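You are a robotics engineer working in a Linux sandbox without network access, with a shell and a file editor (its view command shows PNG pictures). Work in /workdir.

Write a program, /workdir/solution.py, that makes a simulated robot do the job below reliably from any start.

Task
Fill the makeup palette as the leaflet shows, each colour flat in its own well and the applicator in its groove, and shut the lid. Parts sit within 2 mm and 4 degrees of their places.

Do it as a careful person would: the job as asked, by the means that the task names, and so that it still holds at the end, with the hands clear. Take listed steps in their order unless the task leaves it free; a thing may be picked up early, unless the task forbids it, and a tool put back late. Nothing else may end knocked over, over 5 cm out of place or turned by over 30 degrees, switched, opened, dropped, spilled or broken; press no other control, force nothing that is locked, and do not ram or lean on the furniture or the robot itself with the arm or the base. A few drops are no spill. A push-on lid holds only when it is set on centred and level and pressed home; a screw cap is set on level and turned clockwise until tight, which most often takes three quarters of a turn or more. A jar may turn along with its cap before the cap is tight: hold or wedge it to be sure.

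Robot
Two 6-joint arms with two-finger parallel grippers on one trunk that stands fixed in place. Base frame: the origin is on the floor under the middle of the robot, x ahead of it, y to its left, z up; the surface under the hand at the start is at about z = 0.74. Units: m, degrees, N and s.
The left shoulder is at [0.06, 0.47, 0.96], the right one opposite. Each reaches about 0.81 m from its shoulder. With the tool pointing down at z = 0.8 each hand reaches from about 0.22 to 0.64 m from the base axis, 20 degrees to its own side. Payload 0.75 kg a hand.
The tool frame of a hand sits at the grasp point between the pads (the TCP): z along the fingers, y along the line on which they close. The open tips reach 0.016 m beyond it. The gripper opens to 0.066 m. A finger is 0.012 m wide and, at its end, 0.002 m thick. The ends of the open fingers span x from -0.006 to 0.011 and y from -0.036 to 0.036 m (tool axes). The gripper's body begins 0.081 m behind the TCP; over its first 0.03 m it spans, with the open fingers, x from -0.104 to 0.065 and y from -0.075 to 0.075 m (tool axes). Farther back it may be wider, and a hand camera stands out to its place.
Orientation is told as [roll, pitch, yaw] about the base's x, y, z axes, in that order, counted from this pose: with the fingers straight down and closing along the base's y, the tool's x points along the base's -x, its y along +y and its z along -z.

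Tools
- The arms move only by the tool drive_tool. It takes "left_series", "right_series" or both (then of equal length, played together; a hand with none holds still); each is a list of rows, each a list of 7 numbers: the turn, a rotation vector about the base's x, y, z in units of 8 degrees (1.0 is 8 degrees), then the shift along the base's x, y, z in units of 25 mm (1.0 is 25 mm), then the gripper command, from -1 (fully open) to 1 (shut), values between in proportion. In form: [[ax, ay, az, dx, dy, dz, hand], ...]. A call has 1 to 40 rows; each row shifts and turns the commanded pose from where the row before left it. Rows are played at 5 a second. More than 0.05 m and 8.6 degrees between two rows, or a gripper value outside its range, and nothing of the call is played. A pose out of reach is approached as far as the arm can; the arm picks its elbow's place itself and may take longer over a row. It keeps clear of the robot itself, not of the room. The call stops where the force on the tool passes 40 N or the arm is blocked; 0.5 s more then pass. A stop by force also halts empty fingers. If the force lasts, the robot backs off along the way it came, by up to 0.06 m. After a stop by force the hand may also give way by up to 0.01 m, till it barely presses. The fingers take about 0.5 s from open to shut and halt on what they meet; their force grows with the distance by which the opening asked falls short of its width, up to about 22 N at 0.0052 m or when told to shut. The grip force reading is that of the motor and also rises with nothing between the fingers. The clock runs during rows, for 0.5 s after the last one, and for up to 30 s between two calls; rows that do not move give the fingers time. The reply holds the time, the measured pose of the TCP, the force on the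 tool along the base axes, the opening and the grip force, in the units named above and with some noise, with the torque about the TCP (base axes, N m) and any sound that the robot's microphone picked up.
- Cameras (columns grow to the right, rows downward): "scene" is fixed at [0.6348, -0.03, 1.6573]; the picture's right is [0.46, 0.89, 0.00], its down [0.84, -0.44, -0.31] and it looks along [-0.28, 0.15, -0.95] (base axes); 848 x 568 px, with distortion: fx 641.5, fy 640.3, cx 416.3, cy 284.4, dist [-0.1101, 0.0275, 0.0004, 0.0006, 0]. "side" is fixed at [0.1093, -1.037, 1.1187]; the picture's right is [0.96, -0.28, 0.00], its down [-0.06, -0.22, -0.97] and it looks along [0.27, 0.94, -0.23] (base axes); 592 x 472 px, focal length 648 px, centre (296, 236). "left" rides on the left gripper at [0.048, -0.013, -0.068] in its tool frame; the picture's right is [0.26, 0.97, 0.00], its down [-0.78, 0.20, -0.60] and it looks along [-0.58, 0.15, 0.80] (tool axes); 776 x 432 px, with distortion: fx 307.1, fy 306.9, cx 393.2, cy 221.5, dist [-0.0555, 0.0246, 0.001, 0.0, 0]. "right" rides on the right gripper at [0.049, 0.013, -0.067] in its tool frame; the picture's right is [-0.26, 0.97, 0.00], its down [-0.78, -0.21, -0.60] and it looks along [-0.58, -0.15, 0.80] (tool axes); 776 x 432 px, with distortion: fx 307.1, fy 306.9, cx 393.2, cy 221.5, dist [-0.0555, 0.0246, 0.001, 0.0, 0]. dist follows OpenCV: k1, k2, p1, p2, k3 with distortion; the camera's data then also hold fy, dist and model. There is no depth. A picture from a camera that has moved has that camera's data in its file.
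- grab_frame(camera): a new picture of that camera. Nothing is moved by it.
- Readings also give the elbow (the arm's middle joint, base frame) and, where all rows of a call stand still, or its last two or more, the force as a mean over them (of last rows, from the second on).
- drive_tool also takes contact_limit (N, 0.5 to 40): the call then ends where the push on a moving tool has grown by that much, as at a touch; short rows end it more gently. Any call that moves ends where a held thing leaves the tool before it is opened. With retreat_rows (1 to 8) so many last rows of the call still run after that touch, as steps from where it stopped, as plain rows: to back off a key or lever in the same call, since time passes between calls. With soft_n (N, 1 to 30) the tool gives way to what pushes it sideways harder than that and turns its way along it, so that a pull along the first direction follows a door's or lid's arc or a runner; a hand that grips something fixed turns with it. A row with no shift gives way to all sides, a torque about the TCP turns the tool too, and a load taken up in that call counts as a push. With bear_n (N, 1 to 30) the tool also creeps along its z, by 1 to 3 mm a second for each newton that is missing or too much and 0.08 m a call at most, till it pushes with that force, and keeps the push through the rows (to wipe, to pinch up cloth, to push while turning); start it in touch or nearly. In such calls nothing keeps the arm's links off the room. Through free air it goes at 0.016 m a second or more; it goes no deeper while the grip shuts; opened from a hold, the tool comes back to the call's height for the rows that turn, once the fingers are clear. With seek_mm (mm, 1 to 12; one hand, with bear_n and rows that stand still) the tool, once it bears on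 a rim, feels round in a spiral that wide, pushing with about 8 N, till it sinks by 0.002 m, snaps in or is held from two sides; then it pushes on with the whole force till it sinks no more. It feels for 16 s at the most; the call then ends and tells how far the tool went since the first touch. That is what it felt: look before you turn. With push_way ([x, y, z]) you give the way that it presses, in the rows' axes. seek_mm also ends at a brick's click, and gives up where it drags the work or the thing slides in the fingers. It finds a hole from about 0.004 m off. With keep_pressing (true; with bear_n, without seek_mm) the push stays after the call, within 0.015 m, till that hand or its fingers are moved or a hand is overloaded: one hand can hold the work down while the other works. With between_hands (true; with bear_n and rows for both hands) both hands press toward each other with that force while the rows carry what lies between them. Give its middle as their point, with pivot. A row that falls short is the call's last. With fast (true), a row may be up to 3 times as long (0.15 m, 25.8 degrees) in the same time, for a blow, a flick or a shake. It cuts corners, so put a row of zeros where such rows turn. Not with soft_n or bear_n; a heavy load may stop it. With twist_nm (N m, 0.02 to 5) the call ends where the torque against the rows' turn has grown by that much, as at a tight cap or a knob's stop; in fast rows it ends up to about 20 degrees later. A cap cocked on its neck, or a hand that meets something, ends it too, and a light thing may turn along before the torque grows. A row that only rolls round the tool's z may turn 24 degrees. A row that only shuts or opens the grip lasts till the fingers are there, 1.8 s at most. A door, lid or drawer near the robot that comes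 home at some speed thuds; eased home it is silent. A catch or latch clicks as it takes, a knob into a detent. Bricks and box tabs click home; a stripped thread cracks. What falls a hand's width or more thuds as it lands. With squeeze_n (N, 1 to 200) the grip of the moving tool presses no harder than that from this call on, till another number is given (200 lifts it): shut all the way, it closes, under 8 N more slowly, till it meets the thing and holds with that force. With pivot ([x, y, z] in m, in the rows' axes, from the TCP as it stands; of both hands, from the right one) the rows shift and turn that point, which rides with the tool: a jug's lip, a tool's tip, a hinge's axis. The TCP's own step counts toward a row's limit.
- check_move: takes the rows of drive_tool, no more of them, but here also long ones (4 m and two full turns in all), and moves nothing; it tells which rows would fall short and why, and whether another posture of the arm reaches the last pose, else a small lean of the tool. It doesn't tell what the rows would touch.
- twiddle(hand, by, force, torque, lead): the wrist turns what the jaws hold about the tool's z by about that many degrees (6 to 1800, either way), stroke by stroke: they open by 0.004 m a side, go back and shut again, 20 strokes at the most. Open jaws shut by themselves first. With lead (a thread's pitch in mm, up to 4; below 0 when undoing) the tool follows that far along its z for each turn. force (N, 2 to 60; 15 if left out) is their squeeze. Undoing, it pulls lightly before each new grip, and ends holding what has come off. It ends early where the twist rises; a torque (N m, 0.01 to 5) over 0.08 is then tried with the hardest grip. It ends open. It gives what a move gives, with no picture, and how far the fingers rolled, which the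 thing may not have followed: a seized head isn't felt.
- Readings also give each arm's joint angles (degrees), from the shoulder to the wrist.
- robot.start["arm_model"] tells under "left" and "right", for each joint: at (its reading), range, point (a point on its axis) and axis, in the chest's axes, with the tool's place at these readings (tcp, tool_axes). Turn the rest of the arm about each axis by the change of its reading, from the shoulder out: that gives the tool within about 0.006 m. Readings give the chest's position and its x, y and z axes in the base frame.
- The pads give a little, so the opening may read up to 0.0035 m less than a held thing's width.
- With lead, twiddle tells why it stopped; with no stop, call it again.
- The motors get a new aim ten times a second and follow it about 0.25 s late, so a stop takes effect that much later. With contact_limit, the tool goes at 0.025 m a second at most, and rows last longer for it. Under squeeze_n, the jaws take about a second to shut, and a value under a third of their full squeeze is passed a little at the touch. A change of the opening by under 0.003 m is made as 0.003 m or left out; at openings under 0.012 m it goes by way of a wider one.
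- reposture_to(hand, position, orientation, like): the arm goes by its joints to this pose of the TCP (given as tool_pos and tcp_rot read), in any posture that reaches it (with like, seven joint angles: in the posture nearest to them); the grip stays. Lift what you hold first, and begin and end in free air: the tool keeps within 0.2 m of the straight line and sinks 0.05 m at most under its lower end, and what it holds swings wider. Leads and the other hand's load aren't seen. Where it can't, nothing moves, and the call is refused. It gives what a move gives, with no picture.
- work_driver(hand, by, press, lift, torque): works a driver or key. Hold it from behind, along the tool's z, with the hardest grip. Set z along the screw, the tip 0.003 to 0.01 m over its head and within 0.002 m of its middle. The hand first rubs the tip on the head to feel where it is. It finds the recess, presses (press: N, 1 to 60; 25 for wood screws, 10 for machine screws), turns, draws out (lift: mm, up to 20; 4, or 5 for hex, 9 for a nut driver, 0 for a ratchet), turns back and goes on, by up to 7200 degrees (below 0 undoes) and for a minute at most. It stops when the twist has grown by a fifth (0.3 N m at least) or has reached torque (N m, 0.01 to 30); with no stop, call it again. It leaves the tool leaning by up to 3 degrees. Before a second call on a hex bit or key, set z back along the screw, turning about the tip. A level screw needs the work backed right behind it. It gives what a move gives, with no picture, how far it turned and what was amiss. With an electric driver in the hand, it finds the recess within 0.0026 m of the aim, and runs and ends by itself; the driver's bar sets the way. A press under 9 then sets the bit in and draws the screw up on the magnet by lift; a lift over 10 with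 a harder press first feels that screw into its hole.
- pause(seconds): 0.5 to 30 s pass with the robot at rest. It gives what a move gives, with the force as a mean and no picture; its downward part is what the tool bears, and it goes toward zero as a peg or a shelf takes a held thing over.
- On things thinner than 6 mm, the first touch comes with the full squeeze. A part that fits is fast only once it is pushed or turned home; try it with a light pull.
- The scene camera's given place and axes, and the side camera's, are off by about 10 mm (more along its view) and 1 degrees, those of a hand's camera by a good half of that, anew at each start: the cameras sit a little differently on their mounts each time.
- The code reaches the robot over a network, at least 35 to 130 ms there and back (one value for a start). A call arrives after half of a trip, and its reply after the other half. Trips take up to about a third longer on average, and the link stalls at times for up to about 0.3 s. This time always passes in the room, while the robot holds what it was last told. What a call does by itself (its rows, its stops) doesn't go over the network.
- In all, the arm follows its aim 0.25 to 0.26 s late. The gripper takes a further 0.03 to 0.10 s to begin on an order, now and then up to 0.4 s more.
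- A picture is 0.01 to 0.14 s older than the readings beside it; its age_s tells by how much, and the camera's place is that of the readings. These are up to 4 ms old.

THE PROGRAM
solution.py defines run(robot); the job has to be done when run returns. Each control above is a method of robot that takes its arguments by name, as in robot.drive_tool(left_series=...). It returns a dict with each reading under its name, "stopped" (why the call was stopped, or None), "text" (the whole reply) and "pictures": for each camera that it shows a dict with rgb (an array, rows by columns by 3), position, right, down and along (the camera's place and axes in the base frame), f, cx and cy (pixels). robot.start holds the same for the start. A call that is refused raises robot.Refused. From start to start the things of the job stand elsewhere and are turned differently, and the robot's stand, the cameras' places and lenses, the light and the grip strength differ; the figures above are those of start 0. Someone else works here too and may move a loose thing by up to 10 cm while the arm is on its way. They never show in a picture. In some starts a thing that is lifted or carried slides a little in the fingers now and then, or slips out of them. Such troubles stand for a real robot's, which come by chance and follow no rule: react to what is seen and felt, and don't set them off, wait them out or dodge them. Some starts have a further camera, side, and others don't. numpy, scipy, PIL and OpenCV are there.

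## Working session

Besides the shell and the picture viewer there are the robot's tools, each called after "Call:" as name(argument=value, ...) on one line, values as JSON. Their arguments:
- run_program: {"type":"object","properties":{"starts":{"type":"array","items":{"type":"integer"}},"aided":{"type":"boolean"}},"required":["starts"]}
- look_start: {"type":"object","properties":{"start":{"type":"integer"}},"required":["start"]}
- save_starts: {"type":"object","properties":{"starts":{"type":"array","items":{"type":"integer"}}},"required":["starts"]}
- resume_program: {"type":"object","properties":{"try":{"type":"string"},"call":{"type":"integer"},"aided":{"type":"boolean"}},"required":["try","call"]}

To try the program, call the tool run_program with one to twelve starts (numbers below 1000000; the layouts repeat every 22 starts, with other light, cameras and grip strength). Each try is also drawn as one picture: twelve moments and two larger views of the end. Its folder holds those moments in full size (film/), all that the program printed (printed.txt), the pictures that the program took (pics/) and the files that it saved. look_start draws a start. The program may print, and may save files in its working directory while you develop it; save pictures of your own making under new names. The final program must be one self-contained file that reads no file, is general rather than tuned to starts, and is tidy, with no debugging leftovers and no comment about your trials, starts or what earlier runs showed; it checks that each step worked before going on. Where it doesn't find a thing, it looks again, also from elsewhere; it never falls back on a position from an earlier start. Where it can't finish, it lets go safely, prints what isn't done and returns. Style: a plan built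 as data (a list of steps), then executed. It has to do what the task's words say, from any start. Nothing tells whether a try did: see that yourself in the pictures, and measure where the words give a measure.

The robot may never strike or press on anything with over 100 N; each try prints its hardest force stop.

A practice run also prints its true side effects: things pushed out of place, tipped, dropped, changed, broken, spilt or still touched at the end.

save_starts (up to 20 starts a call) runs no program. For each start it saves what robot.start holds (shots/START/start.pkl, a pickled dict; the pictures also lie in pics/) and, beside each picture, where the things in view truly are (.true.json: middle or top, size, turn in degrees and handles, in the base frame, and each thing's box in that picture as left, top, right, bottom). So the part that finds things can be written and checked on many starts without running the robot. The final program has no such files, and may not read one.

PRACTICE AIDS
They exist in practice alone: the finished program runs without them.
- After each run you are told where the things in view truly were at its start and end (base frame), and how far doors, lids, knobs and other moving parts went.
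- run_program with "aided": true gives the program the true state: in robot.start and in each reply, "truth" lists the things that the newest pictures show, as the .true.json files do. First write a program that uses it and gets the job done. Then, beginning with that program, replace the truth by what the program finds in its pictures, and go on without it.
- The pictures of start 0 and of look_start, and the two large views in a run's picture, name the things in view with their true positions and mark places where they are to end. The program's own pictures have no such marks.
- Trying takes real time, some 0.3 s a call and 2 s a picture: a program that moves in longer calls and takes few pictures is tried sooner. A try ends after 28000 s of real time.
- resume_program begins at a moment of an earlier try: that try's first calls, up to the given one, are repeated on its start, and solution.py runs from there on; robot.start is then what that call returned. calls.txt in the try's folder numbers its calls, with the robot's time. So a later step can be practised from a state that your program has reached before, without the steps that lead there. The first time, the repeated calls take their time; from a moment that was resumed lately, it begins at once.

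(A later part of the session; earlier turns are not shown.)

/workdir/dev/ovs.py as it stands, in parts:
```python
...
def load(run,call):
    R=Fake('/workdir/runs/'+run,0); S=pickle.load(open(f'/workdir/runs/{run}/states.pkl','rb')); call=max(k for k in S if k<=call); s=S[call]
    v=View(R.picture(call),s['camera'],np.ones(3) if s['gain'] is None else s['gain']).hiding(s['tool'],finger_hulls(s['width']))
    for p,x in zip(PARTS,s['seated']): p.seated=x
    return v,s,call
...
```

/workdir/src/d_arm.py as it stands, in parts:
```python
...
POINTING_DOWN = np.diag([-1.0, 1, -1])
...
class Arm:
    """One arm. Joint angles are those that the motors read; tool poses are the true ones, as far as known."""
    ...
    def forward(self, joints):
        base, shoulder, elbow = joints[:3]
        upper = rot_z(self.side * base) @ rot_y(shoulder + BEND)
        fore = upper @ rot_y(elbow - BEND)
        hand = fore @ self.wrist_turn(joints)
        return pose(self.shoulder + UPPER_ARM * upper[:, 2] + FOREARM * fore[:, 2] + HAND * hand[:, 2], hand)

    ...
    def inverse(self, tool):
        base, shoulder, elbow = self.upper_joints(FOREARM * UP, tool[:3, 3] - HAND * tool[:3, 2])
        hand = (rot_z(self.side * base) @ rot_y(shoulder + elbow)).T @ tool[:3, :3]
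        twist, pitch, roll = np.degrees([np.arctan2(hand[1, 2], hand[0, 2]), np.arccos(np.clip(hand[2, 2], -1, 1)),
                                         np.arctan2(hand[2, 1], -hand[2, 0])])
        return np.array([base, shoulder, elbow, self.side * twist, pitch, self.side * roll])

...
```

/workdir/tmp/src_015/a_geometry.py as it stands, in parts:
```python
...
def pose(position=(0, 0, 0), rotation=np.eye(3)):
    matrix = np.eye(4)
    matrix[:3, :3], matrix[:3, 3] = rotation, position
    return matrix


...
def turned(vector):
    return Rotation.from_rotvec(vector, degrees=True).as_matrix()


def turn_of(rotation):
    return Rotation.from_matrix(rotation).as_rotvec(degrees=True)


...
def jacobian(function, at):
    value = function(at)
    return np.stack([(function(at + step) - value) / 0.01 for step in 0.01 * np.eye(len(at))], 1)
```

```bash
cd /workdir && cat src/c_vision.py
```

```text
# ---------------------------------------------------------------- pictures

# The colour rises toward the left of the tangent; the echo leads to a second such step close by.
Edges = namedtuple("Edges", "points tangents colours echoes")
Fit = namedtuple("Fit", "pose support count information")

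HALF_SHADE = 0.33
DARKER, BLUER = -unit(np.ones(3)), unit(np.array([0.1, -0.3, 0.95]))


def edges(points, tangents, colour, echo=0.0):
    return Edges(points, *(np.broadcast_to(field, points.shape) for field in (tangents, colour, echo)))


def joined(pieces):
    return Edges(*map(np.vstack, zip(*pieces)))


def sample(image, pixels):
    flat = pixels.reshape(-1, pixels.shape[-2], 2).astype(np.float32)
    pieces = [cv2.remap(image, flat[i:i + 30000], None, cv2.INTER_LINEAR) for i in range(0, len(flat), 30000)]
    return np.concatenate(pieces).reshape(pixels.shape[:-1] + image.shape[2:])


def tint(rgb):
    """Brightness, redness and blueness on a log scale."""
    logs = np.log(np.maximum(rgb, 0) + 8)
    return np.stack([logs.mean(-1), logs[..., 0] - logs[..., 1], logs[..., 2] - logs[..., 1]], -1)


def stated_pose(picture):
    u, _, v = np.linalg.svd(np.array([picture["right"], picture["down"], picture["along"]], float).T)
    return pose(1000 * np.asarray(picture["position"]), u @ v)


class View:
    """A picture with its camera's pose and a mask of the pixels that nothing known hides."""

    def __init__(self, picture, camera_pose, gain=np.ones(3)):
        self.pose, self.gain = camera_pose, gain
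        self.rgb = cv2.GaussianBlur(np.asarray(picture["rgb"], np.float32), (0, 0), 0.7) * np.float32(gain)
        self.focal = np.array([picture["f"], picture.get("fy", picture["f"])], float)
        self.centre = np.array([picture["cx"], picture["cy"]], float)
        self.distortion = np.array(picture.get("dist", np.zeros(5)), float)
        self.free = np.pad(np.ones(np.subtract(self.rgb.shape[:2], 6), np.float32), 3)

    def project(self, frame, points):
        seen = carry(inv(self.pose) @ frame, points)
        x, y = np.moveaxis(seen[..., :2] / np.maximum(seen[..., 2:], 1), -1, 0)
        k1, k2, p1, p2, k3 = self.distortion
        r = np.minimum(x * x + y * y, 2.5)
        scale = 1 + r * (k1 + r * (k2 + r * k3))
        shear = np.where(r < 2.5, 2 * (p1 * y + p2 * x), 0)
        return np.stack([x * (scale + shear) + p2 * r, y * (scale + shear) + p1 * r], -1) * self.focal + self.centre

    def eye(self, frame):
        return carry(inv(frame), self.pose[:3, 3])

    def hiding(self, frame, hulls, margin=4):
        """The same view with the outlines of these convex bodies masked."""
        view = copy.copy(self)
        view.free = self.free.copy()
        for hull in hulls:
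            corners = cv2.convexHull(np.clip(self.project(frame, hull), -9000, 9000).round().astype(np.int32))
            cv2.fillConvexPoly(view.free, corners, 0)
            cv2.polylines(view.free, [corners], True, 0, 2 * margin)
        return view

    def colour_at(self, frame, points):
        pixels = self.project(frame, points)[None]
        shown = sample(self.free, pixels)[0] > 0.99
        return np.median(sample(self.rgb, pixels)[0][shown], 0) if shown.sum() >= 4 else None

    def from_above(self, centre, half, cell):
        """The picture laid onto the level plane through centre: colours, mask and each cell's place."""
        steps = np.arange(-half, half + cell / 2, cell)
        places = (grid(steps, steps, [0]) + centre).reshape(len(steps), len(steps), 3)
        pixels = self.project(np.eye(4), places)
        return sample(self.rgb, pixels), sample(self.free, pixels), places

    def across(self, frame, model):
        """Where the edges fall in the picture, and their normals there."""
        pixels = self.project(frame, model.points)
        along = unit(self.project(frame, model.points + 0.1 * model.tangents) - pixels)
        return pixels, np.c_[along[:, 1], -along[:, 0]]

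    def find_edges(self, frame, model, reach):
        """Looks across each edge for its step of colour: pixels, normals, strengths, and which are in sight."""
        pixels, normals = self.across(frame, model)
        offsets = np.arange(-reach - 1, reach + 1.1, 0.5)
        lines = pixels[:, None] + offsets[:, None] * normals[:, None]
        echoes = lines + (self.project(frame, model.points + model.echoes) - pixels)[:, None]
        colours, free = (sample(self.rgb, lines) + sample(self.rgb, echoes)) / 2, sample(self.free, lines)
        levels = (colours * model.colours[:, None]).sum(2)
        steps = (levels[:, 2:] - levels[:, :-2]) / (norm(colours, axis=2).max(1)[:, None] + 20)
        steps, offsets = steps * (free[:, 1:-1] > 0.99), offsets[1:-1]
        is_peak = steps[:, 1:-1] >= np.maximum(steps[:, :-2], steps[:, 2:])
        best = (is_peak * (steps * np.exp(-0.5 * (offsets / reach) ** 2))[:, 1:-1]).argmax(1) + 1
        before, peak, after = (steps[np.arange(len(best)), best + i] for i in (-1, 0, 1))
        in_sight = free[:, abs(np.arange(free.shape[1]) - free.shape[1] // 2) <= 4].min(1) > 0.99
        clear = in_sight & (peak >= np.maximum(before, after)) & (peak > 0.012)
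        offset = offsets[best] + clear * 0.25 * (after - before) / np.maximum(2 * peak - before - after, 1e-9)
        return pixels + offset[:, None] * normals, normals, clear * np.clip(peak / 0.04, 0, 1), in_sight


def fit_edges(views, start, spread, reaches=(6, 3, 3), pivot=(0, 0, 0), tolerance=1.2):
    """Moves a frame, by about spread at most, till its edges match the pictures.

    views maps each View to a function that gives the edges to be seen from an eye point."""
    step, stiffness = np.zeros(6), np.diag(1 / np.square(spread))
    for reach in reaches:
        frame = start @ nudge(step, pivot)
        models = [model(view.eye(frame)) for view, model in views.items()]
        found = [view.find_edges(frame, seen, reach) for view, seen in zip(views, models)]
        hits, normals, strength, in_sight = map(np.concatenate, zip(*found))

        def misses(trial):
            moved = start @ nudge(trial, pivot)
            pixels = np.vstack([view.project(moved, seen.points) for view, seen in zip(views, models)])
            return np.where(in_sight, ((pixels - hits) * normals).sum(1), 0)

        slopes = jacobian(misses, step)
        for _ in range(5):
            miss = misses(step)
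            weighted = slopes.T * (2 * strength / (1 + (5 * miss / reach) ** 2))
            step = step - np.linalg.solve(weighted @ slopes + stiffness, weighted @ miss + stiffness @ step)
    matched = (strength > 0) & (abs(misses(step)) < tolerance)
    return Fit(start @ nudge(step, pivot), matched.sum() / max(in_sight.sum(), 1), int(matched.sum()), weighted @ slopes)


def likely_poses(view, frames, model, shifts, blur, count):
    """Tries every frame at every shift and returns the few, well apart, at which the edges agree best."""
    logs = cv2.GaussianBlur(np.log(view.rgb + 10), (0, 0), blur)
    slopes = [cv2.Sobel(logs, -1, *axis) * view.free[..., None] * (blur / 8) for axis in ((1, 0), (0, 1))]
    scores = []
    for frame in frames:
        seen = model(view.eye(frame))
        seen = Edges(*(field[::1 + len(field) // 200] for field in seen))
        normals, pixels = view.across(frame, seen)[1], view.project(frame, seen.points + shifts[:, None])
        rise = sum((sample(slope, pixels) * seen.colours).sum(2) * normals[:, i] for i, slope in enumerate(slopes))
        scores.append(np.tanh(rise / 0.08).sum(1))
    scores, chosen = np.array(scores), []
    for _ in range(count):
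        i, j = np.unravel_index(scores.argmax(), scores.shape)
        chosen.append(frames[i] @ pose(shifts[j]))
        alike = [abs(wrap(yaw_of(frame) - yaw_of(frames[i]))) < 10 for frame in frames]
        scores[np.ix_(alike, norm(shifts - shifts[j], axis=1) < 7)] = -np.inf
    return chosen


# ---------------------------------------------------------------- what the fingers, parts and palette look like

def finger_edges(width, _eye):
    """The outline of both fingertips as the hand's camera sees it, in the tool frame."""
    lines = [((13.6, 12.8, -10.5), (8.3, 1.7, 15.5), 12), ((9.1, 0, 15.5), (-1.5, 0, 15.5), 8),
             ((-1.5, 0, 15.5), (-14.3, 3.45, -20.5), 16)]
    pieces = []
    for side in (1, -1):
        for start, end, count in lines:
            points = np.linspace(start, end, count + 4)[2:-2] + (0, width / 2, 0)
            pieces.append(edges(points * (1, side, 1), unit(np.subtract(end, start)) * (side, 1, side), DARKER))
    return joined(pieces)


def finger_hulls(width):
    blade = [(9.1, 0, 15.5), (8.3, 2, 15.5), (-1.5, 0, 15.5), (-1.5, 2, 15.5),
             (21, 5, -40), (20, 25.5, -40), (-21, 5.3, -40), (-21, 25.5, -40)]
    knuckle = [rot_y(angle)[:, 0] * 24.5 + (-2, y, -46) for angle in range(0, 360, 20) for y in (8, 33)]
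    plate = grid((-10, 10), (8, 38), (-50, -75))
    return [(np.array(hull) + (0, width / 2, 0)) * (1, side, 1) for hull in (blade, knuckle, plate) for side in (1, -1)]


def left_of(normals):
    return np.cross(UP, normals)


def part_edges(part, eye, sunk=False):
    if part.half == STICK:
        return applicator_edges(eye, sunk)
    level = part.colour.mean()
    rim = np.interp(level, (170, 240, 255), (RIM_WIDTH, 0.55, 0.05))      # light colours merge with the bright rim
    hue = part.colour - level if level < 250 else 9 * BLUER               # white in the shade is still bluer than wood
    points, normals = part.outline(-rim, 2.0)
    return edges(points - POWDER_DEPTH * UP, left_of(normals), unit(hue + 0.05 * (level - 150)))


def silhouette(middle, half, radius, eye, count):
    """Points and tangents round a box with rounded edges as it is seen from eye."""
    toward = unit(eye - middle)
    aside = unit(np.cross(toward, (1, 0, 0)))
    angles = np.radians(np.arange(7.5, 375, 15))[:, None]
    normals = np.cos(angles) * aside + np.sin(angles) * np.cross(toward, aside)
    corners = middle + np.sign(normals) * np.subtract(half, radius) + radius * normals
    way = np.r_[0, np.cumsum(norm(np.diff(corners, axis=0), axis=1))]
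    marks = np.linspace(0, way[-1], count, endpoint=False)
    points, ahead = (np.stack([np.interp(marks + on, way, axis) for axis in corners.T], 1) for on in (0, 0.05))
    return points, unit(ahead - points)


def applicator_edges(eye, sunk):
    """The two white tips and the black handle, without joints and shaded undersides. Sunk, the handle has no outline."""
    tip, handle, pieces = ((8, 4, 4), 3.8, -DARKER), ((34, 3.4, 3.4), 1.5, DARKER), []
    for middle, (half, radius, colour) in ((-42, tip), (42, tip), (0, handle))[:2 if sunk else 3]:
        points, tangents = silhouette((middle, 0, -4), half, radius, eye, 30)
        lit = np.cross(tangents, unit(eye - points))[:, 2] > -0.3
        used = lit & (abs(abs(points[:, 0]) - 34) > 3)
        pieces.append(edges(points[used], tangents[used], colour))
    return joined(pieces)


def palette_edges(parts, eye):
    """The palette's rim, its empty wells and the parts that lie in the others."""
    points, normals = outline(PALETTE_HALF, spacing=4, corner=8)
    plain = (normals[:, 1] < 0.5) | (abs(abs(points[:, 0]) - HINGE_X) > 16)
    plain &= (unit(points - eye) * normals).sum(1) > -0.05      # a side that faces the eye shows no clear edge
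    pieces = [edges(points[plain] - 0.3 * UP, left_of(normals[plain]), BLUER)]
    for part in parts:
        if part.seated is not None:
            seen = part_edges(part, carry(inv(part.seated), eye), sunk=True)
            pieces.append(edges(carry(part.seated, seen.points), seen.tangents @ part.seated[:3, :3].T, seen.colours))
            continue
        points, normals = part.outline(WELL_PLAY + CHAMFER)
        points = carry(part.well, points)
        facing = (unit(points - eye) * normals).sum(1)
        far, near = facing > 0.15, facing < -0.3        # on the far side the wall shows below the chamfer
        pieces.append(edges(points[far], left_of(normals[far]), DARKER, -CHAMFER * (normals[far] + UP)))
        pieces.append(edges(points[near] - 0.3 * normals[near], left_of(normals[near]), DARKER))
    return joined(pieces)


# ---------------------------------------------------------------- finding things

def colour_distance(rgb, colour, shade=0.0):
    """How unlike rgb is to the colour as it looks in so much shade."""
    wanted = tint(colour) - (shade, 0, 0)
    slack = 0.09 + 0.2 * norm(wanted[..., 1:], axis=-1, keepdims=True)
    return norm((tint(rgb) - wanted) / np.where([True, False, False], 0.4, slack), axis=-1)


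def peaks(scores, places, count, apart):
    """The indices of the highest scores, of which no two lie closer than apart."""
    scores, chosen = scores.copy(), []
    for _ in range(count):
        index = np.unravel_index(scores.argmax(), scores.shape)
        chosen.append((index, scores[index]))
        scores[..., norm(places - places[index[-2:]], axis=2) < apart] = -np.inf
    return chosen


def part_guesses(view, part, centre, radius, count=5, cell=1.5):
    """Level poses within radius of centre at which a patch has the part's colour and shape."""
    rgb, free, places = view.from_above(centre, radius + part.half[0] + 6, cell)
    ground = np.float32(cv2.medianBlur(np.uint8(np.clip(rgb, 0, 255)), 37))
    stands_out = np.clip(colour_distance(rgb, ground) / 0.6 - 0.3, 0, 1) * free

    def likeness(colour):
        return np.float32(np.exp(-0.25 * colour_distance(rgb, colour) ** 2) * stands_out)

    def patch(yaw, half, at=0.0):
        steps = cell * np.arange(-(part.half[0] + 6) // cell, (part.half[0] + 6) // cell + 1.5)
        x, y, _ = abs(grid(steps, steps, [0]) @ rot_z(yaw) - (at, 0, 0)).T
        beyond = np.hypot(x, y) - half[0] if half == ROUND else np.maximum(x - half[0], y - half[1])
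        inside, around = beyond < -1, (beyond > 1) & (beyond < 5)
        return np.float32(inside / inside.sum() - around / around.sum()).reshape(len(steps), -1)

    body = likeness(part.colour)
    yaws = {ROUND: [0], OBLONG: range(0, 180, 10), STICK: range(0, 180, 4)}[part.half]
    if part.half == STICK:
        tips = likeness(np.array([225.0, 222, 215]))
        scores = [np.minimum(*(cv2.filter2D(tips, -1, patch(yaw, (7.5, 4), end)) for end in (-42.5, 42.5)))
                  + cv2.filter2D(body, -1, patch(yaw, (35, 4))) for yaw in yaws]
    else:
        scores = [cv2.filter2D(body, -1, patch(yaw, part.half)) for yaw in yaws]
    scores = np.where(norm(places - centre, axis=2) <= radius, np.array(scores), 0)
    return [pose(places[index[1:]], rot_z(yaws[index[0]]))
            for index, score in peaks(scores, places, count, 12) if score > 0.12]


def has_colour(view, part, frame):
    """Whether the face at this pose is more like the part than like any other of its shape."""
    seen = view.colour_at(frame, grid(*(np.linspace(-0.6 * half, 0.6 * half, 7) for half in part.half), [0]))
    if seen is None:
        return False
    distance, name = min((colour_distance(seen, np.array(colour), HALF_SHADE), name)
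                         for name, half, _, colour in LEAFLET if half == part.half)
    return name == part.name and distance < 2.8


def near_guesses(view, part, expected):
    """The expected pose, and poses around it at which the edges or the colour suggest the part."""
    shifts = grid(*[np.arange(-12, 13, 1.5)] * 2, [0])
    return [expected, *likely_poses(view, [expected], partial(part_edges, part), shifts, 1.5, 2),
            *part_guesses(view, part, expected[:3, 3], 18, 1, 1.0)]


def part_finds(view, part, guesses):
    """The poses, fitted from these guesses, at which the view shows the part; the clearest first."""
    views, fits = {view: partial(part_edges, part)}, []
    sharp = 0.6 if part.name == "black" else 1.0       # the shadow of a pan looks much like the black one
    for guess in guesses:
        if norm((view.pose - guess)[:3, 3]) < 400:
            flat, leaning = (fit_edges(views, guess, (15, 15, 12, lean, lean, 8), (10, 6, 3, 3), tolerance=sharp)
                             for lean in (0.3, 10))
            fits.append(leaning if flat.support < 0.85 and leaning.support > flat.support + 0.12 else flat)
        else:
            fits.append(fit_edges(views, guess, (5, 5, 0.1, 0.1, 0.1, 8), (3, 2)))
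    return [fit.pose for fit in sorted(fits, key=lambda fit: -fit.count) if shows(view, part, fit)]


def shows(view, part, fit):
    whole = len(part_edges(part, view.eye(fit.pose)).points)
    return fit.support > 0.75 and fit.count > 0.4 * whole and has_colour(view, part, fit.pose)


def palette_guesses(view, parts, centre, radius):
    """Poses of the palette, turned any way, on the most rose-coloured areas within radius of centre."""
    rgb, free, places = view.from_above(centre, radius, 4.0)
    _, red, blue = np.moveaxis(tint(rgb), -1, 0)
    usable = (free > 0.99) & (rgb.max(2) > 0.6 * np.median(rgb.max(2)[free > 0.99]))
    rose = np.float32(np.clip(red + blue - np.median((red + blue)[usable]), 0, 0.12) * usable)
    shifts = grid(np.arange(-24, 25, 4), np.arange(-24, 25, 4), [0])
    cell = norm(view.pose[:3, 3] - centre) / view.focal[0]
    for index, _ in peaks(cv2.GaussianBlur(rose, (0, 0), 11), places, 3, 90):
        frames = [pose(places[index], rot_z(yaw)) for yaw in range(0, 360, 5)]
        yield likely_poses(view, frames, partial(palette_edges, parts), shifts, 2.2 / cell, 4)


class Table:
    """The table from above: how far each place is from the nearest board or edge, and where the leaflet stands."""

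    CELL, HALF = 4.0, 400.0

    def __init__(self, view, palette, last_row):
        self.last_row = last_row        # the leaflet stands behind the last row of parts
        rgb, free, places = view.from_above(np.array([*WORK_MIDDLE, TABLE]), self.HALF, self.CELL)
        bright, red, blue = np.moveaxis(tint(cv2.GaussianBlur(rgb, (0, 0), 0.7)), -1, 0)
        shown, behind = free > 0.99, places[..., 0] > last_row + 35
        yellow = red - blue > np.percentile((red - blue)[shown & behind], 85) - 0.23
        lit = np.median(bright[shown & yellow & ~behind])
        own = off_palette(palette, places) < 14
        bare = own | shown & (yellow & (bright > lit - 0.9) | ~behind & (bright > lit + 0.1))
        self.gaps = self.CELL * cv2.distanceTransform(cv2.medianBlur(np.uint8(bare), 3), cv2.DIST_L2, 5)
        paper = np.uint8(shown & behind & ~yellow & ~own)
        for operation, size in ((cv2.MORPH_OPEN, 3), (cv2.MORPH_CLOSE, 9), (cv2.MORPH_OPEN, 15)):
            paper = cv2.morphologyEx(paper, operation, np.ones((size, size)))
        foot = np.where(paper, places[..., 0], 2000).min(0)
        self.marks, self.foot = places[0, :, 1], cv2.erode(foot[None], np.ones((1, 13)))[0]

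    def gap(self, points):
        cells = (np.asarray(points)[:, :2] - WORK_MIDDLE + self.HALF) / self.CELL
        return sample(self.gaps, cells[None, :, ::-1]).min()

    def before_leaflet(self, points):
        """How far the points are in front of the leaflet, which leans back."""
        return (np.interp(points[:, 1], self.marks, self.foot) + 0.3 * (points[:, 2] - TABLE) - points[:, 0]).min()
```

```bash
cd /workdir && cat dev/rel.sh; sh dev/rel.sh runs/016_start0 runs/016_start16 2>&1 | cut -c1-220 | head -90
```

```text
for r in "$@"; do echo == $r; grep -E -A1 'at release' runs/$r/debug.txt | grep -v '^--' | sed 's/eyeshadow pan//; s/palette .*//; s/at release://; s/\[[0-9]*\] TRUTH//; s/yaw .*//' | paste - - | cut -c1-150; done
== runs/016_start0
grep: runs/runs/016_start0/debug.txt: No such file or directory
== runs/016_start16
grep: runs/runs/016_start16/debug.txt: No such file or directory
```

```bash
cd /workdir && sh dev/rel.sh 016_start0 016_start16 016_start5 016_start15 2>&1 | cut -c1-220 | head -100
```

```text
== 016_start0
[64]  free 5.2 missing [-0.69  0.68  0.27] entered 5.1	 white  [-0.72 -1.19  4.  ] tilt 3 
[101]  free 3.7 missing [0.5  0.06 0.88] entered 3.2	 yellow  [-0.73 -0.56  4.  ] tilt 4 
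[140]  free 3.6 missing [ 0.57 -0.19  1.65] entered 3.1	 orange  [0.25 1.08 5.  ] tilt 5 
[232]  free 4.1 missing [ 0.16 -0.56  1.01] entered 2.9	 orange  [-1.75  1.05  7.  ] tilt 1 
[306]  free 3.3 missing [-0.11  0.79  1.63] entered 2.7	 orange  [0.27 0.08 5.  ] tilt 2 
[343]  free 4.5 missing [-0.82 -0.41 -0.03] entered 4.5	 red  [-0.13  0.81  4.  ] tilt 1 
[385]  free 4.8 missing [ 0.03 -0.43 -0.14] entered 4.5	 purple  [-1.08 -1.58  4.  ] tilt 1 
[424]  free 4.5 missing [ 0.36 -0.77  1.16] entered 3.8	 blue  [-0.11  0.07  5.  ] tilt 8 
[515]  free 3.4 missing [ 0.01 -0.29  0.27] entered 2.2	 blue  [-1.14  2.05  7.  ] tilt 6 
[615]  free 4.0 missing [0.4  0.65 2.77] entered 3.3	 blue  [0.89 0.09 5.  ] tilt 1 
[655]  free 4.8 missing [ 0.47 -0.23  1.21] entered 5.0	 green  [-0.48 -0.2   4.  ] tilt 1 
[695]  free 4.5 missing [-0.27 -0.88  0.72] entered 4.0	 brown  [-1.47 -0.59  4.  ] tilt 0 
[736]  free 4.2 missing [-0.52  0.01  0.1 ] entered 3.4	 black  [-0.48  0.06  5.  ] tilt 8 
[839]  free 3.4 missing [-0.11  0.09  0.58] entered 2.1	 black  [0.52 0.07 6.  ] tilt 1 
[852]  free 3.4 missing [-0.39  0.56  0.47] entered 3.5	 black  [0.05 0.12 5.  ] tilt 1 
[896]  free 3.7 missing [1.12 0.08 0.53] entered 2.6	 highlighter pan [-1.43 -0.    5.  ] tilt 0 
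[936]  free 2.6 missing [-1.07  0.23 -0.5 ] entered 1.3	 blusher pan [-2.21  0.95  7.  ] tilt 1 
[953]  free 2.6 missing [-0.8   0.3  -0.01] entered 1.7	 blusher pan [-1.21  0.99  7.  ] tilt 0 
[969]  free 2.6 missing [ 0.08  0.02 -0.45] entered 1.4	 blusher pan [-0.21  1.02  7.  ] tilt 0 
[985]  free 2.6 missing [ 0.41 -0.12 -0.07] entered 1.6	 blusher pan [-0.21  1.02  7.  ] tilt 0 
[1034]  free 5.3 missing [-0.63  0.11 -0.31] entered 4.9	 blusher pan [-0.17  0.02  4.  ] tilt 0 
[1075]  free 4.0 missing [ 0.53  0.1  -0.1 ] entered 3.6	 bronzer pan [ 0.12 -0.99  5.  ] tilt 4 
[1127]  free 4.2 missing [0.23 0.09 0.24] entered 2.9	 applicator [-0.97  0.43  5.  ] tilt 3 
[1207]  free 3.7 missing [1.11 0.1  1.01] entered 3.8	 applicator [ 0.06 -0.53  4.  ] tilt 1 
== 016_start16
[66]  free 5.5 missing [-0.21  0.   -0.07] entered 3.9	 white  [-0.32  0.48  6.  ] tilt 1 
[103]  free 3.2 missing [0.94 0.96 1.98] entered 2.6	 yellow  [ 0.79 -0.58  5.  ] tilt 0 
[182]  free 4.4 missing [-0.31  0.03 -0.45] entered 3.4	 orange  [0.79 0.31 5.  ] tilt 9 
[259]  free 4.0 missing [ 0.41 -0.01  0.62] entered 4.1	 orange  [-0.15 -0.74  4.  ] tilt 1 
[298]  free 3.6 missing [ 0.48 -0.44  1.74] entered 3.6	 red  [ 0.62 -0.52  5.  ] tilt 1 
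[339]  free 3.7 missing [ 0.67 -0.48  0.09] entered 3.5	 purple  [-0.32 -0.68  4.  ] tilt 1 
[376]  free 4.1 missing [ 0.5  -0.74  0.63] entered 3.2	 blue  [ 0.73 -0.75  5.  ] tilt 0 
[417]  free 5.5 missing [-0.47 -0.08  0.14] entered 3.4	 green  [0.4  1.42 5.  ] tilt 8 
[498]  free 4.3 missing [0.57 0.98 1.18] entered 4.3	 green  [-0.54  0.37  4.  ] tilt 0 
[537]  free 3.7 missing [ 0.17 -0.43  0.54] entered 3.2	 brown  [-0.49  0.26  5.  ] tilt 1 
[576]  free 3.7 missing [-0.21 -0.9   1.31] entered 3.1	 black  [-0.43  0.15  5.  ] tilt 1 
[617]  free 4.3 missing [ 0.5  -0.54 -0.41] entered 2.4	 highlighter pan [-1.12  0.03  6.  ] tilt 0 
[658]  free 3.9 missing [ 0.12 -0.24  0.44] entered 2.1	 blusher pan [-0.29  1.03  6.  ] tilt 1 
[675]  free 3.9 missing [-0.62 -0.29 -0.16] entered 2.0	 blusher pan [-0.29  1.03  7.  ] tilt 1 
[690]  free 3.9 missing [-0.19 -0.88  0.02] entered 1.7	 blusher pan [-1.29  0.98  7.  ] tilt 1 
[712]  free 3.9 missing [ 0.12 -0.24  0.29] entered 2.2	 blusher pan [-0.24  0.03  7.  ] tilt 1 
[761]  free 3.7 missing [-0.42  0.18 -0.18] entered 4.0	 blusher pan [ 0.81 -0.91  4.  ] tilt 0 
[797]  free 4.6 missing [0.17 0.52 0.06] entered 4.5	 bronzer pan [ 0.7  -0.97  4.  ] tilt 2 
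[840]  free 4.1 missing [-0.03 -0.35 -0.27] entered 4.7	 applicator [0.04 0.42 3.  ] tilt 0 
== 016_start5
[73]  free 2.5 missing [-0.51  0.85  0.21] entered 1.3	 white  [1.97 1.41 7.  ] tilt 3 
[86]  free 2.5 missing [0.46 0.05 0.31] entered 1.0	 white  [3.05 0.5  8.  ] tilt 3 
[99]  free 2.5 missing [-0.67 -0.28  1.43] entered 1.9	 white  [1.06 0.33 7.  ] tilt 3 
[140]  free 4.7 missing [-0.05 -0.07 -0.19] entered 4.1	 yellow  [1.18 0.48 4.  ] tilt 1 
[184]  free 4.5 missing [-0.18  0.31  0.71] entered 3.9	 orange  [1.31 0.62 6.  ] tilt 6 
[223]  free 4.1 missing [ 0.1  -1.26  3.48] entered 4.2	 red  [0.21 0.11 5.  ] tilt 0 
[273]  free 5.5 missing [ 0.34 -1.79  1.32] entered 5.0	 purple  [-0.66  0.18  3.  ] tilt 1 
[311]  free 5.4 missing [ 0.92 -1.    1.4 ] entered 5.2	 blue  [-0.45 -0.67  4.  ] tilt 0 
[348]  free 4.4 missing [ 0.76 -0.28 -0.21] entered 4.4	 green  [ 0.36 -0.01  4.  ] tilt 1 
[389]  free 3.9 missing [ 0.02 -0.54  0.68] entered 2.7	 brown  [0.48 0.14 6.  ] tilt 0 
[430]  free 3.9 missing [0.18 0.72 0.34] entered 2.5	 black  [0.61 0.29 6.  ] tilt 2 
[468]  free 3.6 missing [ 0.89  0.47 -0.25] entered 3.6	 highlighter pan [ 0.63 -0.73  4.  ] tilt 1 
[511]  free 4.5 missing [-0.49  0.84 -0.13] entered 4.7	 blusher pan [0.69 0.14 3.  ] tilt 1 
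[552]  free 4.7 missing [0.8  0.09 0.6 ] entered 4.1	 bronzer pan [-0.07 -1.07  4.  ] tilt 2 
[593]  free 3.4 missing [-0.7  -0.64 -0.45] entered 4.2	 applicator [ 0.16 -0.71  4.  ] tilt 1 
== 016_start15
[122]  free 3.6 missing [-0.1   0.15  0.3 ] entered 3.2	 white  [ 0.12 -1.21  4.  ] tilt 1 
[159]  free 4.2 missing [ 0.16  0.11 -0.21] entered 4.9	 yellow  [ 0.01 -0.51  4.  ] tilt 0 
[197]  free 4.2 missing [ 0.97 -0.66  0.36] entered 4.7	 orange  [-0.09  0.2   4.  ] tilt 1 
[235]  free 3.8 missing [-0.02 -0.86  1.  ] entered 3.3	 red  [-0.15 -1.35  5.  ] tilt 0 
[273]  free 4.2 missing [-0.61  0.09  0.22] entered 4.1	 purple  [-0.01 -1.61  4.  ] tilt 1 
[309]  free 3.9 missing [-0.58  0.01  0.7 ] entered 4.0	 blue  [-0.12 -0.91  5.  ] tilt 1 
[346]  free 3.6 missing [ 0.43 -1.36  1.51] entered 3.4	 green  [ 0.56 -1.24  6.  ] tilt 0 
[382]  free 4.1 missing [ 0.05 -0.17 -0.44] entered 4.6	 brown  [-0.52 -0.78  4.  ] tilt 1 
[420]  free 4.9 missing [ 0.72 -0.41  2.68] entered 4.1	 black  [0.35 0.17 4.  ] tilt 1 
[516]  free 4.3 missing [ 1.05 -0.16  1.21] entered 4.2	 highlighter pan [-0.49  0.16  4.  ] tilt 0 
[557]  free 4.1 missing [-0.5   0.7   0.29] entered 2.7	 blusher pan [ 1.42 -0.46  3.  ] tilt 2 
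[608]  free 3.2 missing [0.38 0.18 0.01] entered 3.1	 bronzer pan [-0.05  0.13  5.  ] tilt 1 
[669]  free 5.5 missing [0.24 1.9  0.99] entered 4.6	 applicator [-1.01  0.53  5.  ] tilt 0 
```

```bash
cd /workdir && awk '/\[16[6-9]\]|\[17[0-9]\]|\[18[0-9]\]|\[19[0-2]\]/' runs/016_start16/debug.txt | grep -v TEXT | cut -c1-200; echo; awk '/\[6[0-9]\]|\[7[0-3]\]/' runs/016_start5/debug.txt | grep -v TEXT | cut -c1-200; sed -n 178,186p runs/016_start16/calls.txt | cut -c1-200; ls dev; cat dev/ed.py
```

```text
  [166] route -0.81 0.0 0.0 0.0 0.0
  [168] held [(1.0, 26, array([-0.13,  0.  , -0.5 , -0.  ,  0.01,  0.  ])), (1.0, 26, array([-0.11, -0.  , -0.49, -0.  ,  0.54,  0.  ]))]
  [168] palette fit 0.99 148
  [168] palette 0.99 148 [ 0.42  0.18  0.14 -0.14  0.09  0.01]
  [170] held [(1.0, 26, array([ 0. ,  0. , -0.4, -0. ,  0. ,  0. ])), (1.0, 26, array([ 0.03,  0.01, -0.41, -0.  ,  0.61,  0.  ]))]
  [170] palette fit 0.93 138
  [170] palette 0.93 138 [ 0.3   0.05 -0.09  0.01 -0.01 -0.03]
  [170] sink [-1.86 -1.69 -8.02] [-0.29  0.74 -0.37  0.27 -0.23 -0.07]
  [171] sink [-0.76 -0.34 -5.75] [ 0.12  0.74  0.3   0.5  -0.17 -0.44]
  [172] sink [ 0.31  0.61 -4.51] [ 0.23  0.88  0.09  0.37 -0.12 -0.41]
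  [173] sink [ 0.15 -0.14 -3.69] [ 0.19  0.82 -0.46  0.07 -0.32 -0.16]
  [174] sink [ 0.04  0.19 -2.72] [ 0.2   0.81 -0.48  0.17 -0.35 -0.27]
  [175] sink [-0.11  0.16 -1.96] [ 0.18  0.83 -0.59  0.48 -0.27 -0.59]
  [176] sink [-0.3  -0.16 -1.25] [ 0.19  0.84 -0.61  0.52 -0.18 -0.56]
  [177] sink [-0.31  0.03 -0.45] [ 0.2   0.88 -0.71  0.64 -0.09 -0.69]
  [177] press 4.02 [ 0.2   0.88 -0.71  0.64 -0.09 -0.69]
  [178] press 3.41 [ 0.18  1.09 -0.65  0.36 -0.31 -0.35]
  [179] press 2.62 [ 0.15  1.38 -0.84  0.45 -0.27 -0.5 ]
  [180] press 0.86 [ 0.14  1.44 -0.88  0.57 -0.37 -0.5 ]
[182] at release: free 4.4 missing [-0.31  0.03 -0.45] entered 3.4
[182] TRUTH orange eyeshadow pan [0.79 0.31 5.  ] tilt 9 yaw 45.0 palette [0.449, -0.112, 0.748] -93.0
  [186] palette fit 1.0 205
  [186] palette 1.0 205 [-0.3  -0.02  0.2  -0.03 -0.03  0.06]
  [186] hover right (True, 34, -3.9796969540813762) [0. 0. 0.] 0.1
  [186] route -0.87 0.0 0.0 0.0 0.0
  [188] palette fit 1.0 371
  [188] palette 1.0 371 [ 0.06  0.04 -0.09  0.05 -0.07 -0.01]
[188] lie orange 1.0 76 [ 0.03  0.29  1.86  8.8   1.08 -0.  ] highest 3.9
[188] TRUTH orange eyeshadow pan [0.79 0.31 5.  ] tilt 9 yaw 45.0 palette [0.449, -0.112, 0.748] -93.0
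[188] MISHAP Mishap("the orange doesn't lie flat in its well")
  [188] hover right (True, 34, 0) [0. 0. 0.] 0.1
  [188] route -0.83 0.0 0.0 0.0 0.0
  [191] palette fit 0.99 214
  [191] palette 0.99 214 [-0.05  0.02 -0.02  0.    0.09 -0.  ]
  [191] hover right (True, 34, 0) [0. 0. 0.] 0.1
  [191] route -0.96 0.0 0.0 0.0 0.0

  [60] sink [-0.3  -1.5  -0.91] [ 0.17  0.78 -0.18  0.4   0.41 -0.39]
  [61] sink [-0.92 -0.44 -2.  ] [ 0.23  0.79 -0.73  0.26  0.3  -0.36]
  [62] sink [ 0.09 -0.01 -1.2 ] [ 0.26  0.78 -0.03  0.18  0.37 -0.14]
  [63] sink [ 0.7  -0.26 -0.78] [ 0.29  0.93 -0.94 -0.11  0.34  0.18]
  [64] sink [ 0.99 -0.05 -0.78] [ 0.25  1.01 -1.   -0.08  0.33  0.13]
  [65] sink [ 0.46  0.55 -1.48] [-0.21  1.04 -0.89 -0.07  0.23  0.16]
  [66] sink [ 0.18  0.65 -0.8 ] [-0.19  1.11 -1.06  0.04  0.5   0.04]
  [67] sink [-0.01  0.76 -0.79] [-0.18  1.13 -1.01  0.    0.46  0.1 ]
  [68] sink [-0.51  0.85  0.21] [-0.14  1.   -0.85 -0.02  0.48  0.14]
  [68] press 1.45 [-0.14  1.   -0.85 -0.02  0.48  0.14]
  [69] press 1.44 [-0.13  1.12 -0.78 -0.04  0.34  0.12]
  [70] press 1.75 [-0.09  1.34 -0.91 -0.04  0.48  0.16]
  [71] press 1.66 [-0.1   1.49 -0.95  0.21  0.4   0.05]
[73] at release: free 2.5 missing [-0.51  0.85  0.21] entered 1.3
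[73] TRUTH white eyeshadow pan [1.97 1.41 7.  ] tilt 3 yaw -1.0 palette [0.487, -0.051, 0.748] -95.0
178 339.8 s drive_tool
179 340.9 s drive_tool
180 342.1 s drive_tool
181 343.3 s drive_tool
182 344.2 s drive_tool
183 345.6 s drive_tool
184 348.4 s drive_tool
185 349.7 s drive_tool
186 349.8 s grab_frame
a1.py
a2.py
a3.py
a4.py
a5.py
a6.py
a7.py
a8.py
a9.py
b1.py
b2.py
b3.py
base.py
colstat.py
ds.py
e1.py
e10.py
e2.py
e3.py
e4.py
e5.py
e6.py
e7.py
e8.py
e9.py
ed.py
geo.py
harvest.py
harvest2.py
hook.py
kin.py
lib.py
mk.py
mont.py
ov.py
ovs.py
pic.py
rel.sh
replay.py
t1.py
t2.py
t3.py
t4.py
t5.py
t6.py
t7.py
t8.py
t9.py
tr.py
u1.py
u2.py
u3.py
u4.py
u5.py
u6.py
u7.py
u8.py
u9.py
v0.py
w1.py
w2.py
w3.py
w4.py
w5.py
w6.py
w7.py
w8.py
x1.py
y1.py
y2.py
y3.py
y4.py
y5.py
y6.py
y7.py
z1.py
z2.py
def sub(f,a,b):
    f='/workdir/src/'+{'a':'a_geometry','b':'b_things','c':'c_vision','d':'d_arm','e':'e_sight','f':'f_routes','g':'g_job'}[f]+'.py'
    s=open(f).read(); assert s.count(a)==1,(f,s.count(a),a); open(f,'w').write(s.replace(a,b))
def between(f,a,b,new):
    f='/workdir/src/'+{'a':'a_geometry','b':'b_things','c':'c_vision','d':'d_arm','e':'e_sight','f':'f_routes','g':'g_job'}[f]+'.py'
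    s=open(f).read(); assert s.count(a)==1,(f,s.count(a),a); i=s.index(a); j=len(s) if b is None else s.index(b,i+1); open(f,'w').write(s[:i]+new+s[j:])
```

```bash
cd /workdir && cat dev/replay.py | head -40; ls runs | tail -30; ls runs/016_start16 ; ls runs/016_start16/pics | head -5; python3 - <<'E'
import pickle
L=pickle.load(open('/workdir/runs/016_start16/log.pkl','rb'))
print(len(L)); print([ (i,l[0]) for i,l in enumerate(L) if l[0]=='reposture_to'])
print({k:v for k,v in L[180][2].items() if k not in('truth','pictures')})
print([t for t in L[180][2]['truth'] if 'orange' in t['name']])
E
```

```text
"""replay(run, upto): re-runs a try's own solution.py against its logged replies; returns its globals (JOB) when call `upto` has been answered."""
import pickle,glob,os,re,numpy as np
from PIL import Image
class Stop(BaseException): pass
class Fake:
    class Refused(Exception): pass
    def __init__(s,run,upto):
        s.L=pickle.load(open(run+'/log.pkl','rb')); s.i=0; s.upto=upto; s.run=run
        s.files=[f for f in sorted(glob.glob(run+'/pics/*.png'),key=lambda f:int(os.path.basename(f).split('_')[0])) if not os.path.basename(f).startswith('000_')]
        s.grabs=[i for i,e in enumerate(s.L) if e[0]=='grab_frame']
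        s.start=s.L[0][2]
        for c,p in s.start['pictures'].items(): p['rgb']=np.array(Image.open(f'{run}/pics/000_{c}.png').convert('RGB'))
    def picture(s,i):
        p=dict(list(s.L[i][2]['pictures'].values())[0]); p['rgb']=np.array(Image.open(s.files[s.grabs.index(i)]).convert('RGB')); return p
    def __getattr__(s,n):
        def g(**k):
            if s.i>=s.upto or s.i+1>=len(s.L): raise Stop
            s.i+=1; m,_,d=s.L[s.i]; assert m==n,(s.i,m,n)
            d=dict(d); d.setdefault('text','')
            if n=='grab_frame': d['pictures']={k['camera']:s.picture(s.i)}
            return d
        return g
def replay(run,upto=10**9,verbose=0):
    src=open(run+'/solution.py').read(); src=src[:src.index('import pickle as _pickle')]
    G={'__name__':'sol'}; exec(compile(src,'sol','exec'),G)
    G['dbg']=lambda *a,level=1: print(f'[{R.i}]',*a) if level<=verbose else None
    import traceback,types; G['_tb']=traceback; G['ROBOT']=types.SimpleNamespace(truth={}); G['print']=lambda *a:None
    init=G['Job'].__init__
    def keep(self,r): init(self,r); G['JOB']=self
    G['Job'].__init__=keep
    R=Fake(run,upto); G['R']=R
    try: G['run'](R)
    except Stop: pass
    except Exception as e: print('raised',repr(e))
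    return G
003_start4
004_start0
005_start0
006_start0
007_start0
007_start12
007_start21
008_start0
009_start0
010_start0
011_start0
012_start0
012_start2
013_start0
013_start8
014_start0
014_start1
014_start15
014_start4
015_start0
015_start1
015_start15
015_start4
016_start0
016_start15
016_start16
016_start5
calls.txt
debug.txt
film
film.png
log.pkl
pics
printed.txt
solution.py
states.pkl
000_left.json
000_left.png
000_right.json
000_right.png
000_scene.json
873
[(1, 'reposture_to'), (3, 'reposture_to')]
{'stopped': None, 'time_s': 342.1, 'left_tool_pos': [0.2549, 0.4704, 1.0043], 'left_tcp_rot': [-2.0, -1.8, -0.3], 'left_ft_force': [0.4, 0.5, -0.1], 'left_mean force': [0.72, -0.56, 0.02], 'left_moment': [-0.03, 0.01, 0.04], 'left_width': 0.0316, 'left_grip_force': 0.1, 'left_joint angles': [-2.2, -31.9, 0.0, 130.0, 2.1, 80.3, -2.9], 'left_elbow': [-0.0481, 0.466, 1.2459], 'right_tool_pos': [0.4776, -0.1189, 0.767], 'right_tcp_rot': [-2.5, 32.5, 173.3], 'right_ft_force': [-10.9, -11.2, 12.9], 'right_mean force': [-10.68, -11.26, 11.88], 'right_moment': [0.09, 0.02, 0.09], 'right_width': 0.0246, 'right_grip_force': 33.5, 'right_joint angles': [48.9, 43.3, 0.0, 89.0, -46.8, 35.0, -89.1], 'right_elbow': [0.224, -0.282, 1.1369], "right joints allow a turn about the tool's z of": [260.0, -80.0], 'chest position': [-0.0002, 0.0, 0.96], 'chest axes': [[1.0, 0.0, 0.0003], [0.0, 1.0, 0.0001], [-0.0003, -0.0001, 1.0]]}
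[{'name': 'orange eyeshadow pan', 'centre': [0.491, -0.119, 0.755], 'size': [0.026, 0.026, 0.008], 'yaw': -48.0, 'tilt': 10, 'foot_top_z': [0.748, 0.762]}]
```

```bash
cd /workdir && cat > dev/k1.py <<'E'
import pickle,sys,numpy as np
src=''.join(open('/workdir/src/'+f).read() for f in ['a_geometry.py','b_things.py','c_vision.py','d_arm.py'])
exec(src)
import types
for run in sys.argv[1:]:
  L=pickle.load(open(f'/workdir/runs/{run}/log.pkl','rb'))
  R=types.SimpleNamespace(start=L[0][2])
  for name in ('left','right'):
    a=Arm(R,name); cmd=None; X=[];Y=[]
    for n,k,d in L[1:]:
        if n=='reposture_to' and k['hand']==name:
            cmd=pose(1000*np.array(k['position']),Rotation.from_euler('xyz',k['orientation'],degrees=True).as_matrix()@POINTING_DOWN)
        if n=='drive_tool' and name+'_series' in k and cmd is not None:
            for r in k[name+'_series']:
                cmd=pose(cmd[:3,3]+25*np.array(r[3:6]),turned(8*np.array(r[:3]))@cmd[:3,:3])
            a.reading=d; q=a.joints
            if q[4]<25: continue
            J=jacobian(lambda x: np.r_[a.forward(x)[:3,3]/1000,np.radians(turn_of(a.forward(x)[:3,:3]@a.forward(q)[:3,:3].T))],q)*57.3
            w=np.r_[d.get(name+'_mean force',d[name+'_ft_force']),d[name+'_moment']]
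            X.append(a.inverse(cmd)-q); Y.append(J.T@w)
    X,Y=np.array(X),np.array(Y)
    if len(X)<50: continue
    print(run,name,len(X))
    for j in range(6):
        dx,dy=np.diff(X[:,j]),np.diff(Y[:,j]); s=(dx@dy)/(dx@dx)
        print('  joint',j,'k Nm/deg',round(s,2),'resid',round(np.std(dy-s*dx),2),'sd lead',round(dx.std(),2))
E
python3 dev/k1.py 016_start16 016_start0
```

```text
016_start16 left 247
  joint 0 k Nm/deg -0.54 resid 0.71 sd lead 0.23
  joint 1 k Nm/deg -0.7 resid 1.06 sd lead 0.53
  joint 2 k Nm/deg -3.62 resid 1.66 sd lead 0.5
  joint 3 k Nm/deg -0.06 resid 0.24 sd lead 0.3
  joint 4 k Nm/deg -0.35 resid 1.64 sd lead 0.25
  joint 5 k Nm/deg -0.02 resid 0.07 sd lead 0.35
016_start16 right 480
  joint 0 k Nm/deg -0.66 resid 0.68 sd lead 0.22
  joint 1 k Nm/deg -0.73 resid 1.03 sd lead 0.57
  joint 2 k Nm/deg -4.02 resid 1.46 sd lead 0.5
  joint 3 k Nm/deg -0.19 resid 0.28 sd lead 0.22
  joint 4 k Nm/deg 0.02 resid 1.66 sd lead 0.26
  joint 5 k Nm/deg -0.08 resid 0.07 sd lead 0.32
016_start0 left 486
  joint 0 k Nm/deg -0.45 resid 0.87 sd lead 0.22
  joint 1 k Nm/deg -0.49 resid 1.11 sd lead 0.57
  joint 2 k Nm/deg -4.1 resid 1.72 sd lead 0.53
  joint 3 k Nm/deg -0.1 resid 0.31 sd lead 0.25
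  joint 4 k Nm/deg -0.2 resid 1.83 sd lead 0.26
  joint 5 k Nm/deg -0.07 resid 0.08 sd lead 0.32
016_start0 right 574
  joint 0 k Nm/deg -0.24 resid 0.75 sd lead 0.24
  joint 1 k Nm/deg -1.14 resid 1.17 sd lead 0.57
  joint 2 k Nm/deg -3.68 resid 1.74 sd lead 0.48
  joint 3 k Nm/deg -0.26 resid 0.26 sd lead 0.29
  joint 4 k Nm/deg -0.92 resid 1.64 sd lead 0.29
  joint 5 k Nm/deg -0.05 resid 0.07 sd lead 0.34
```

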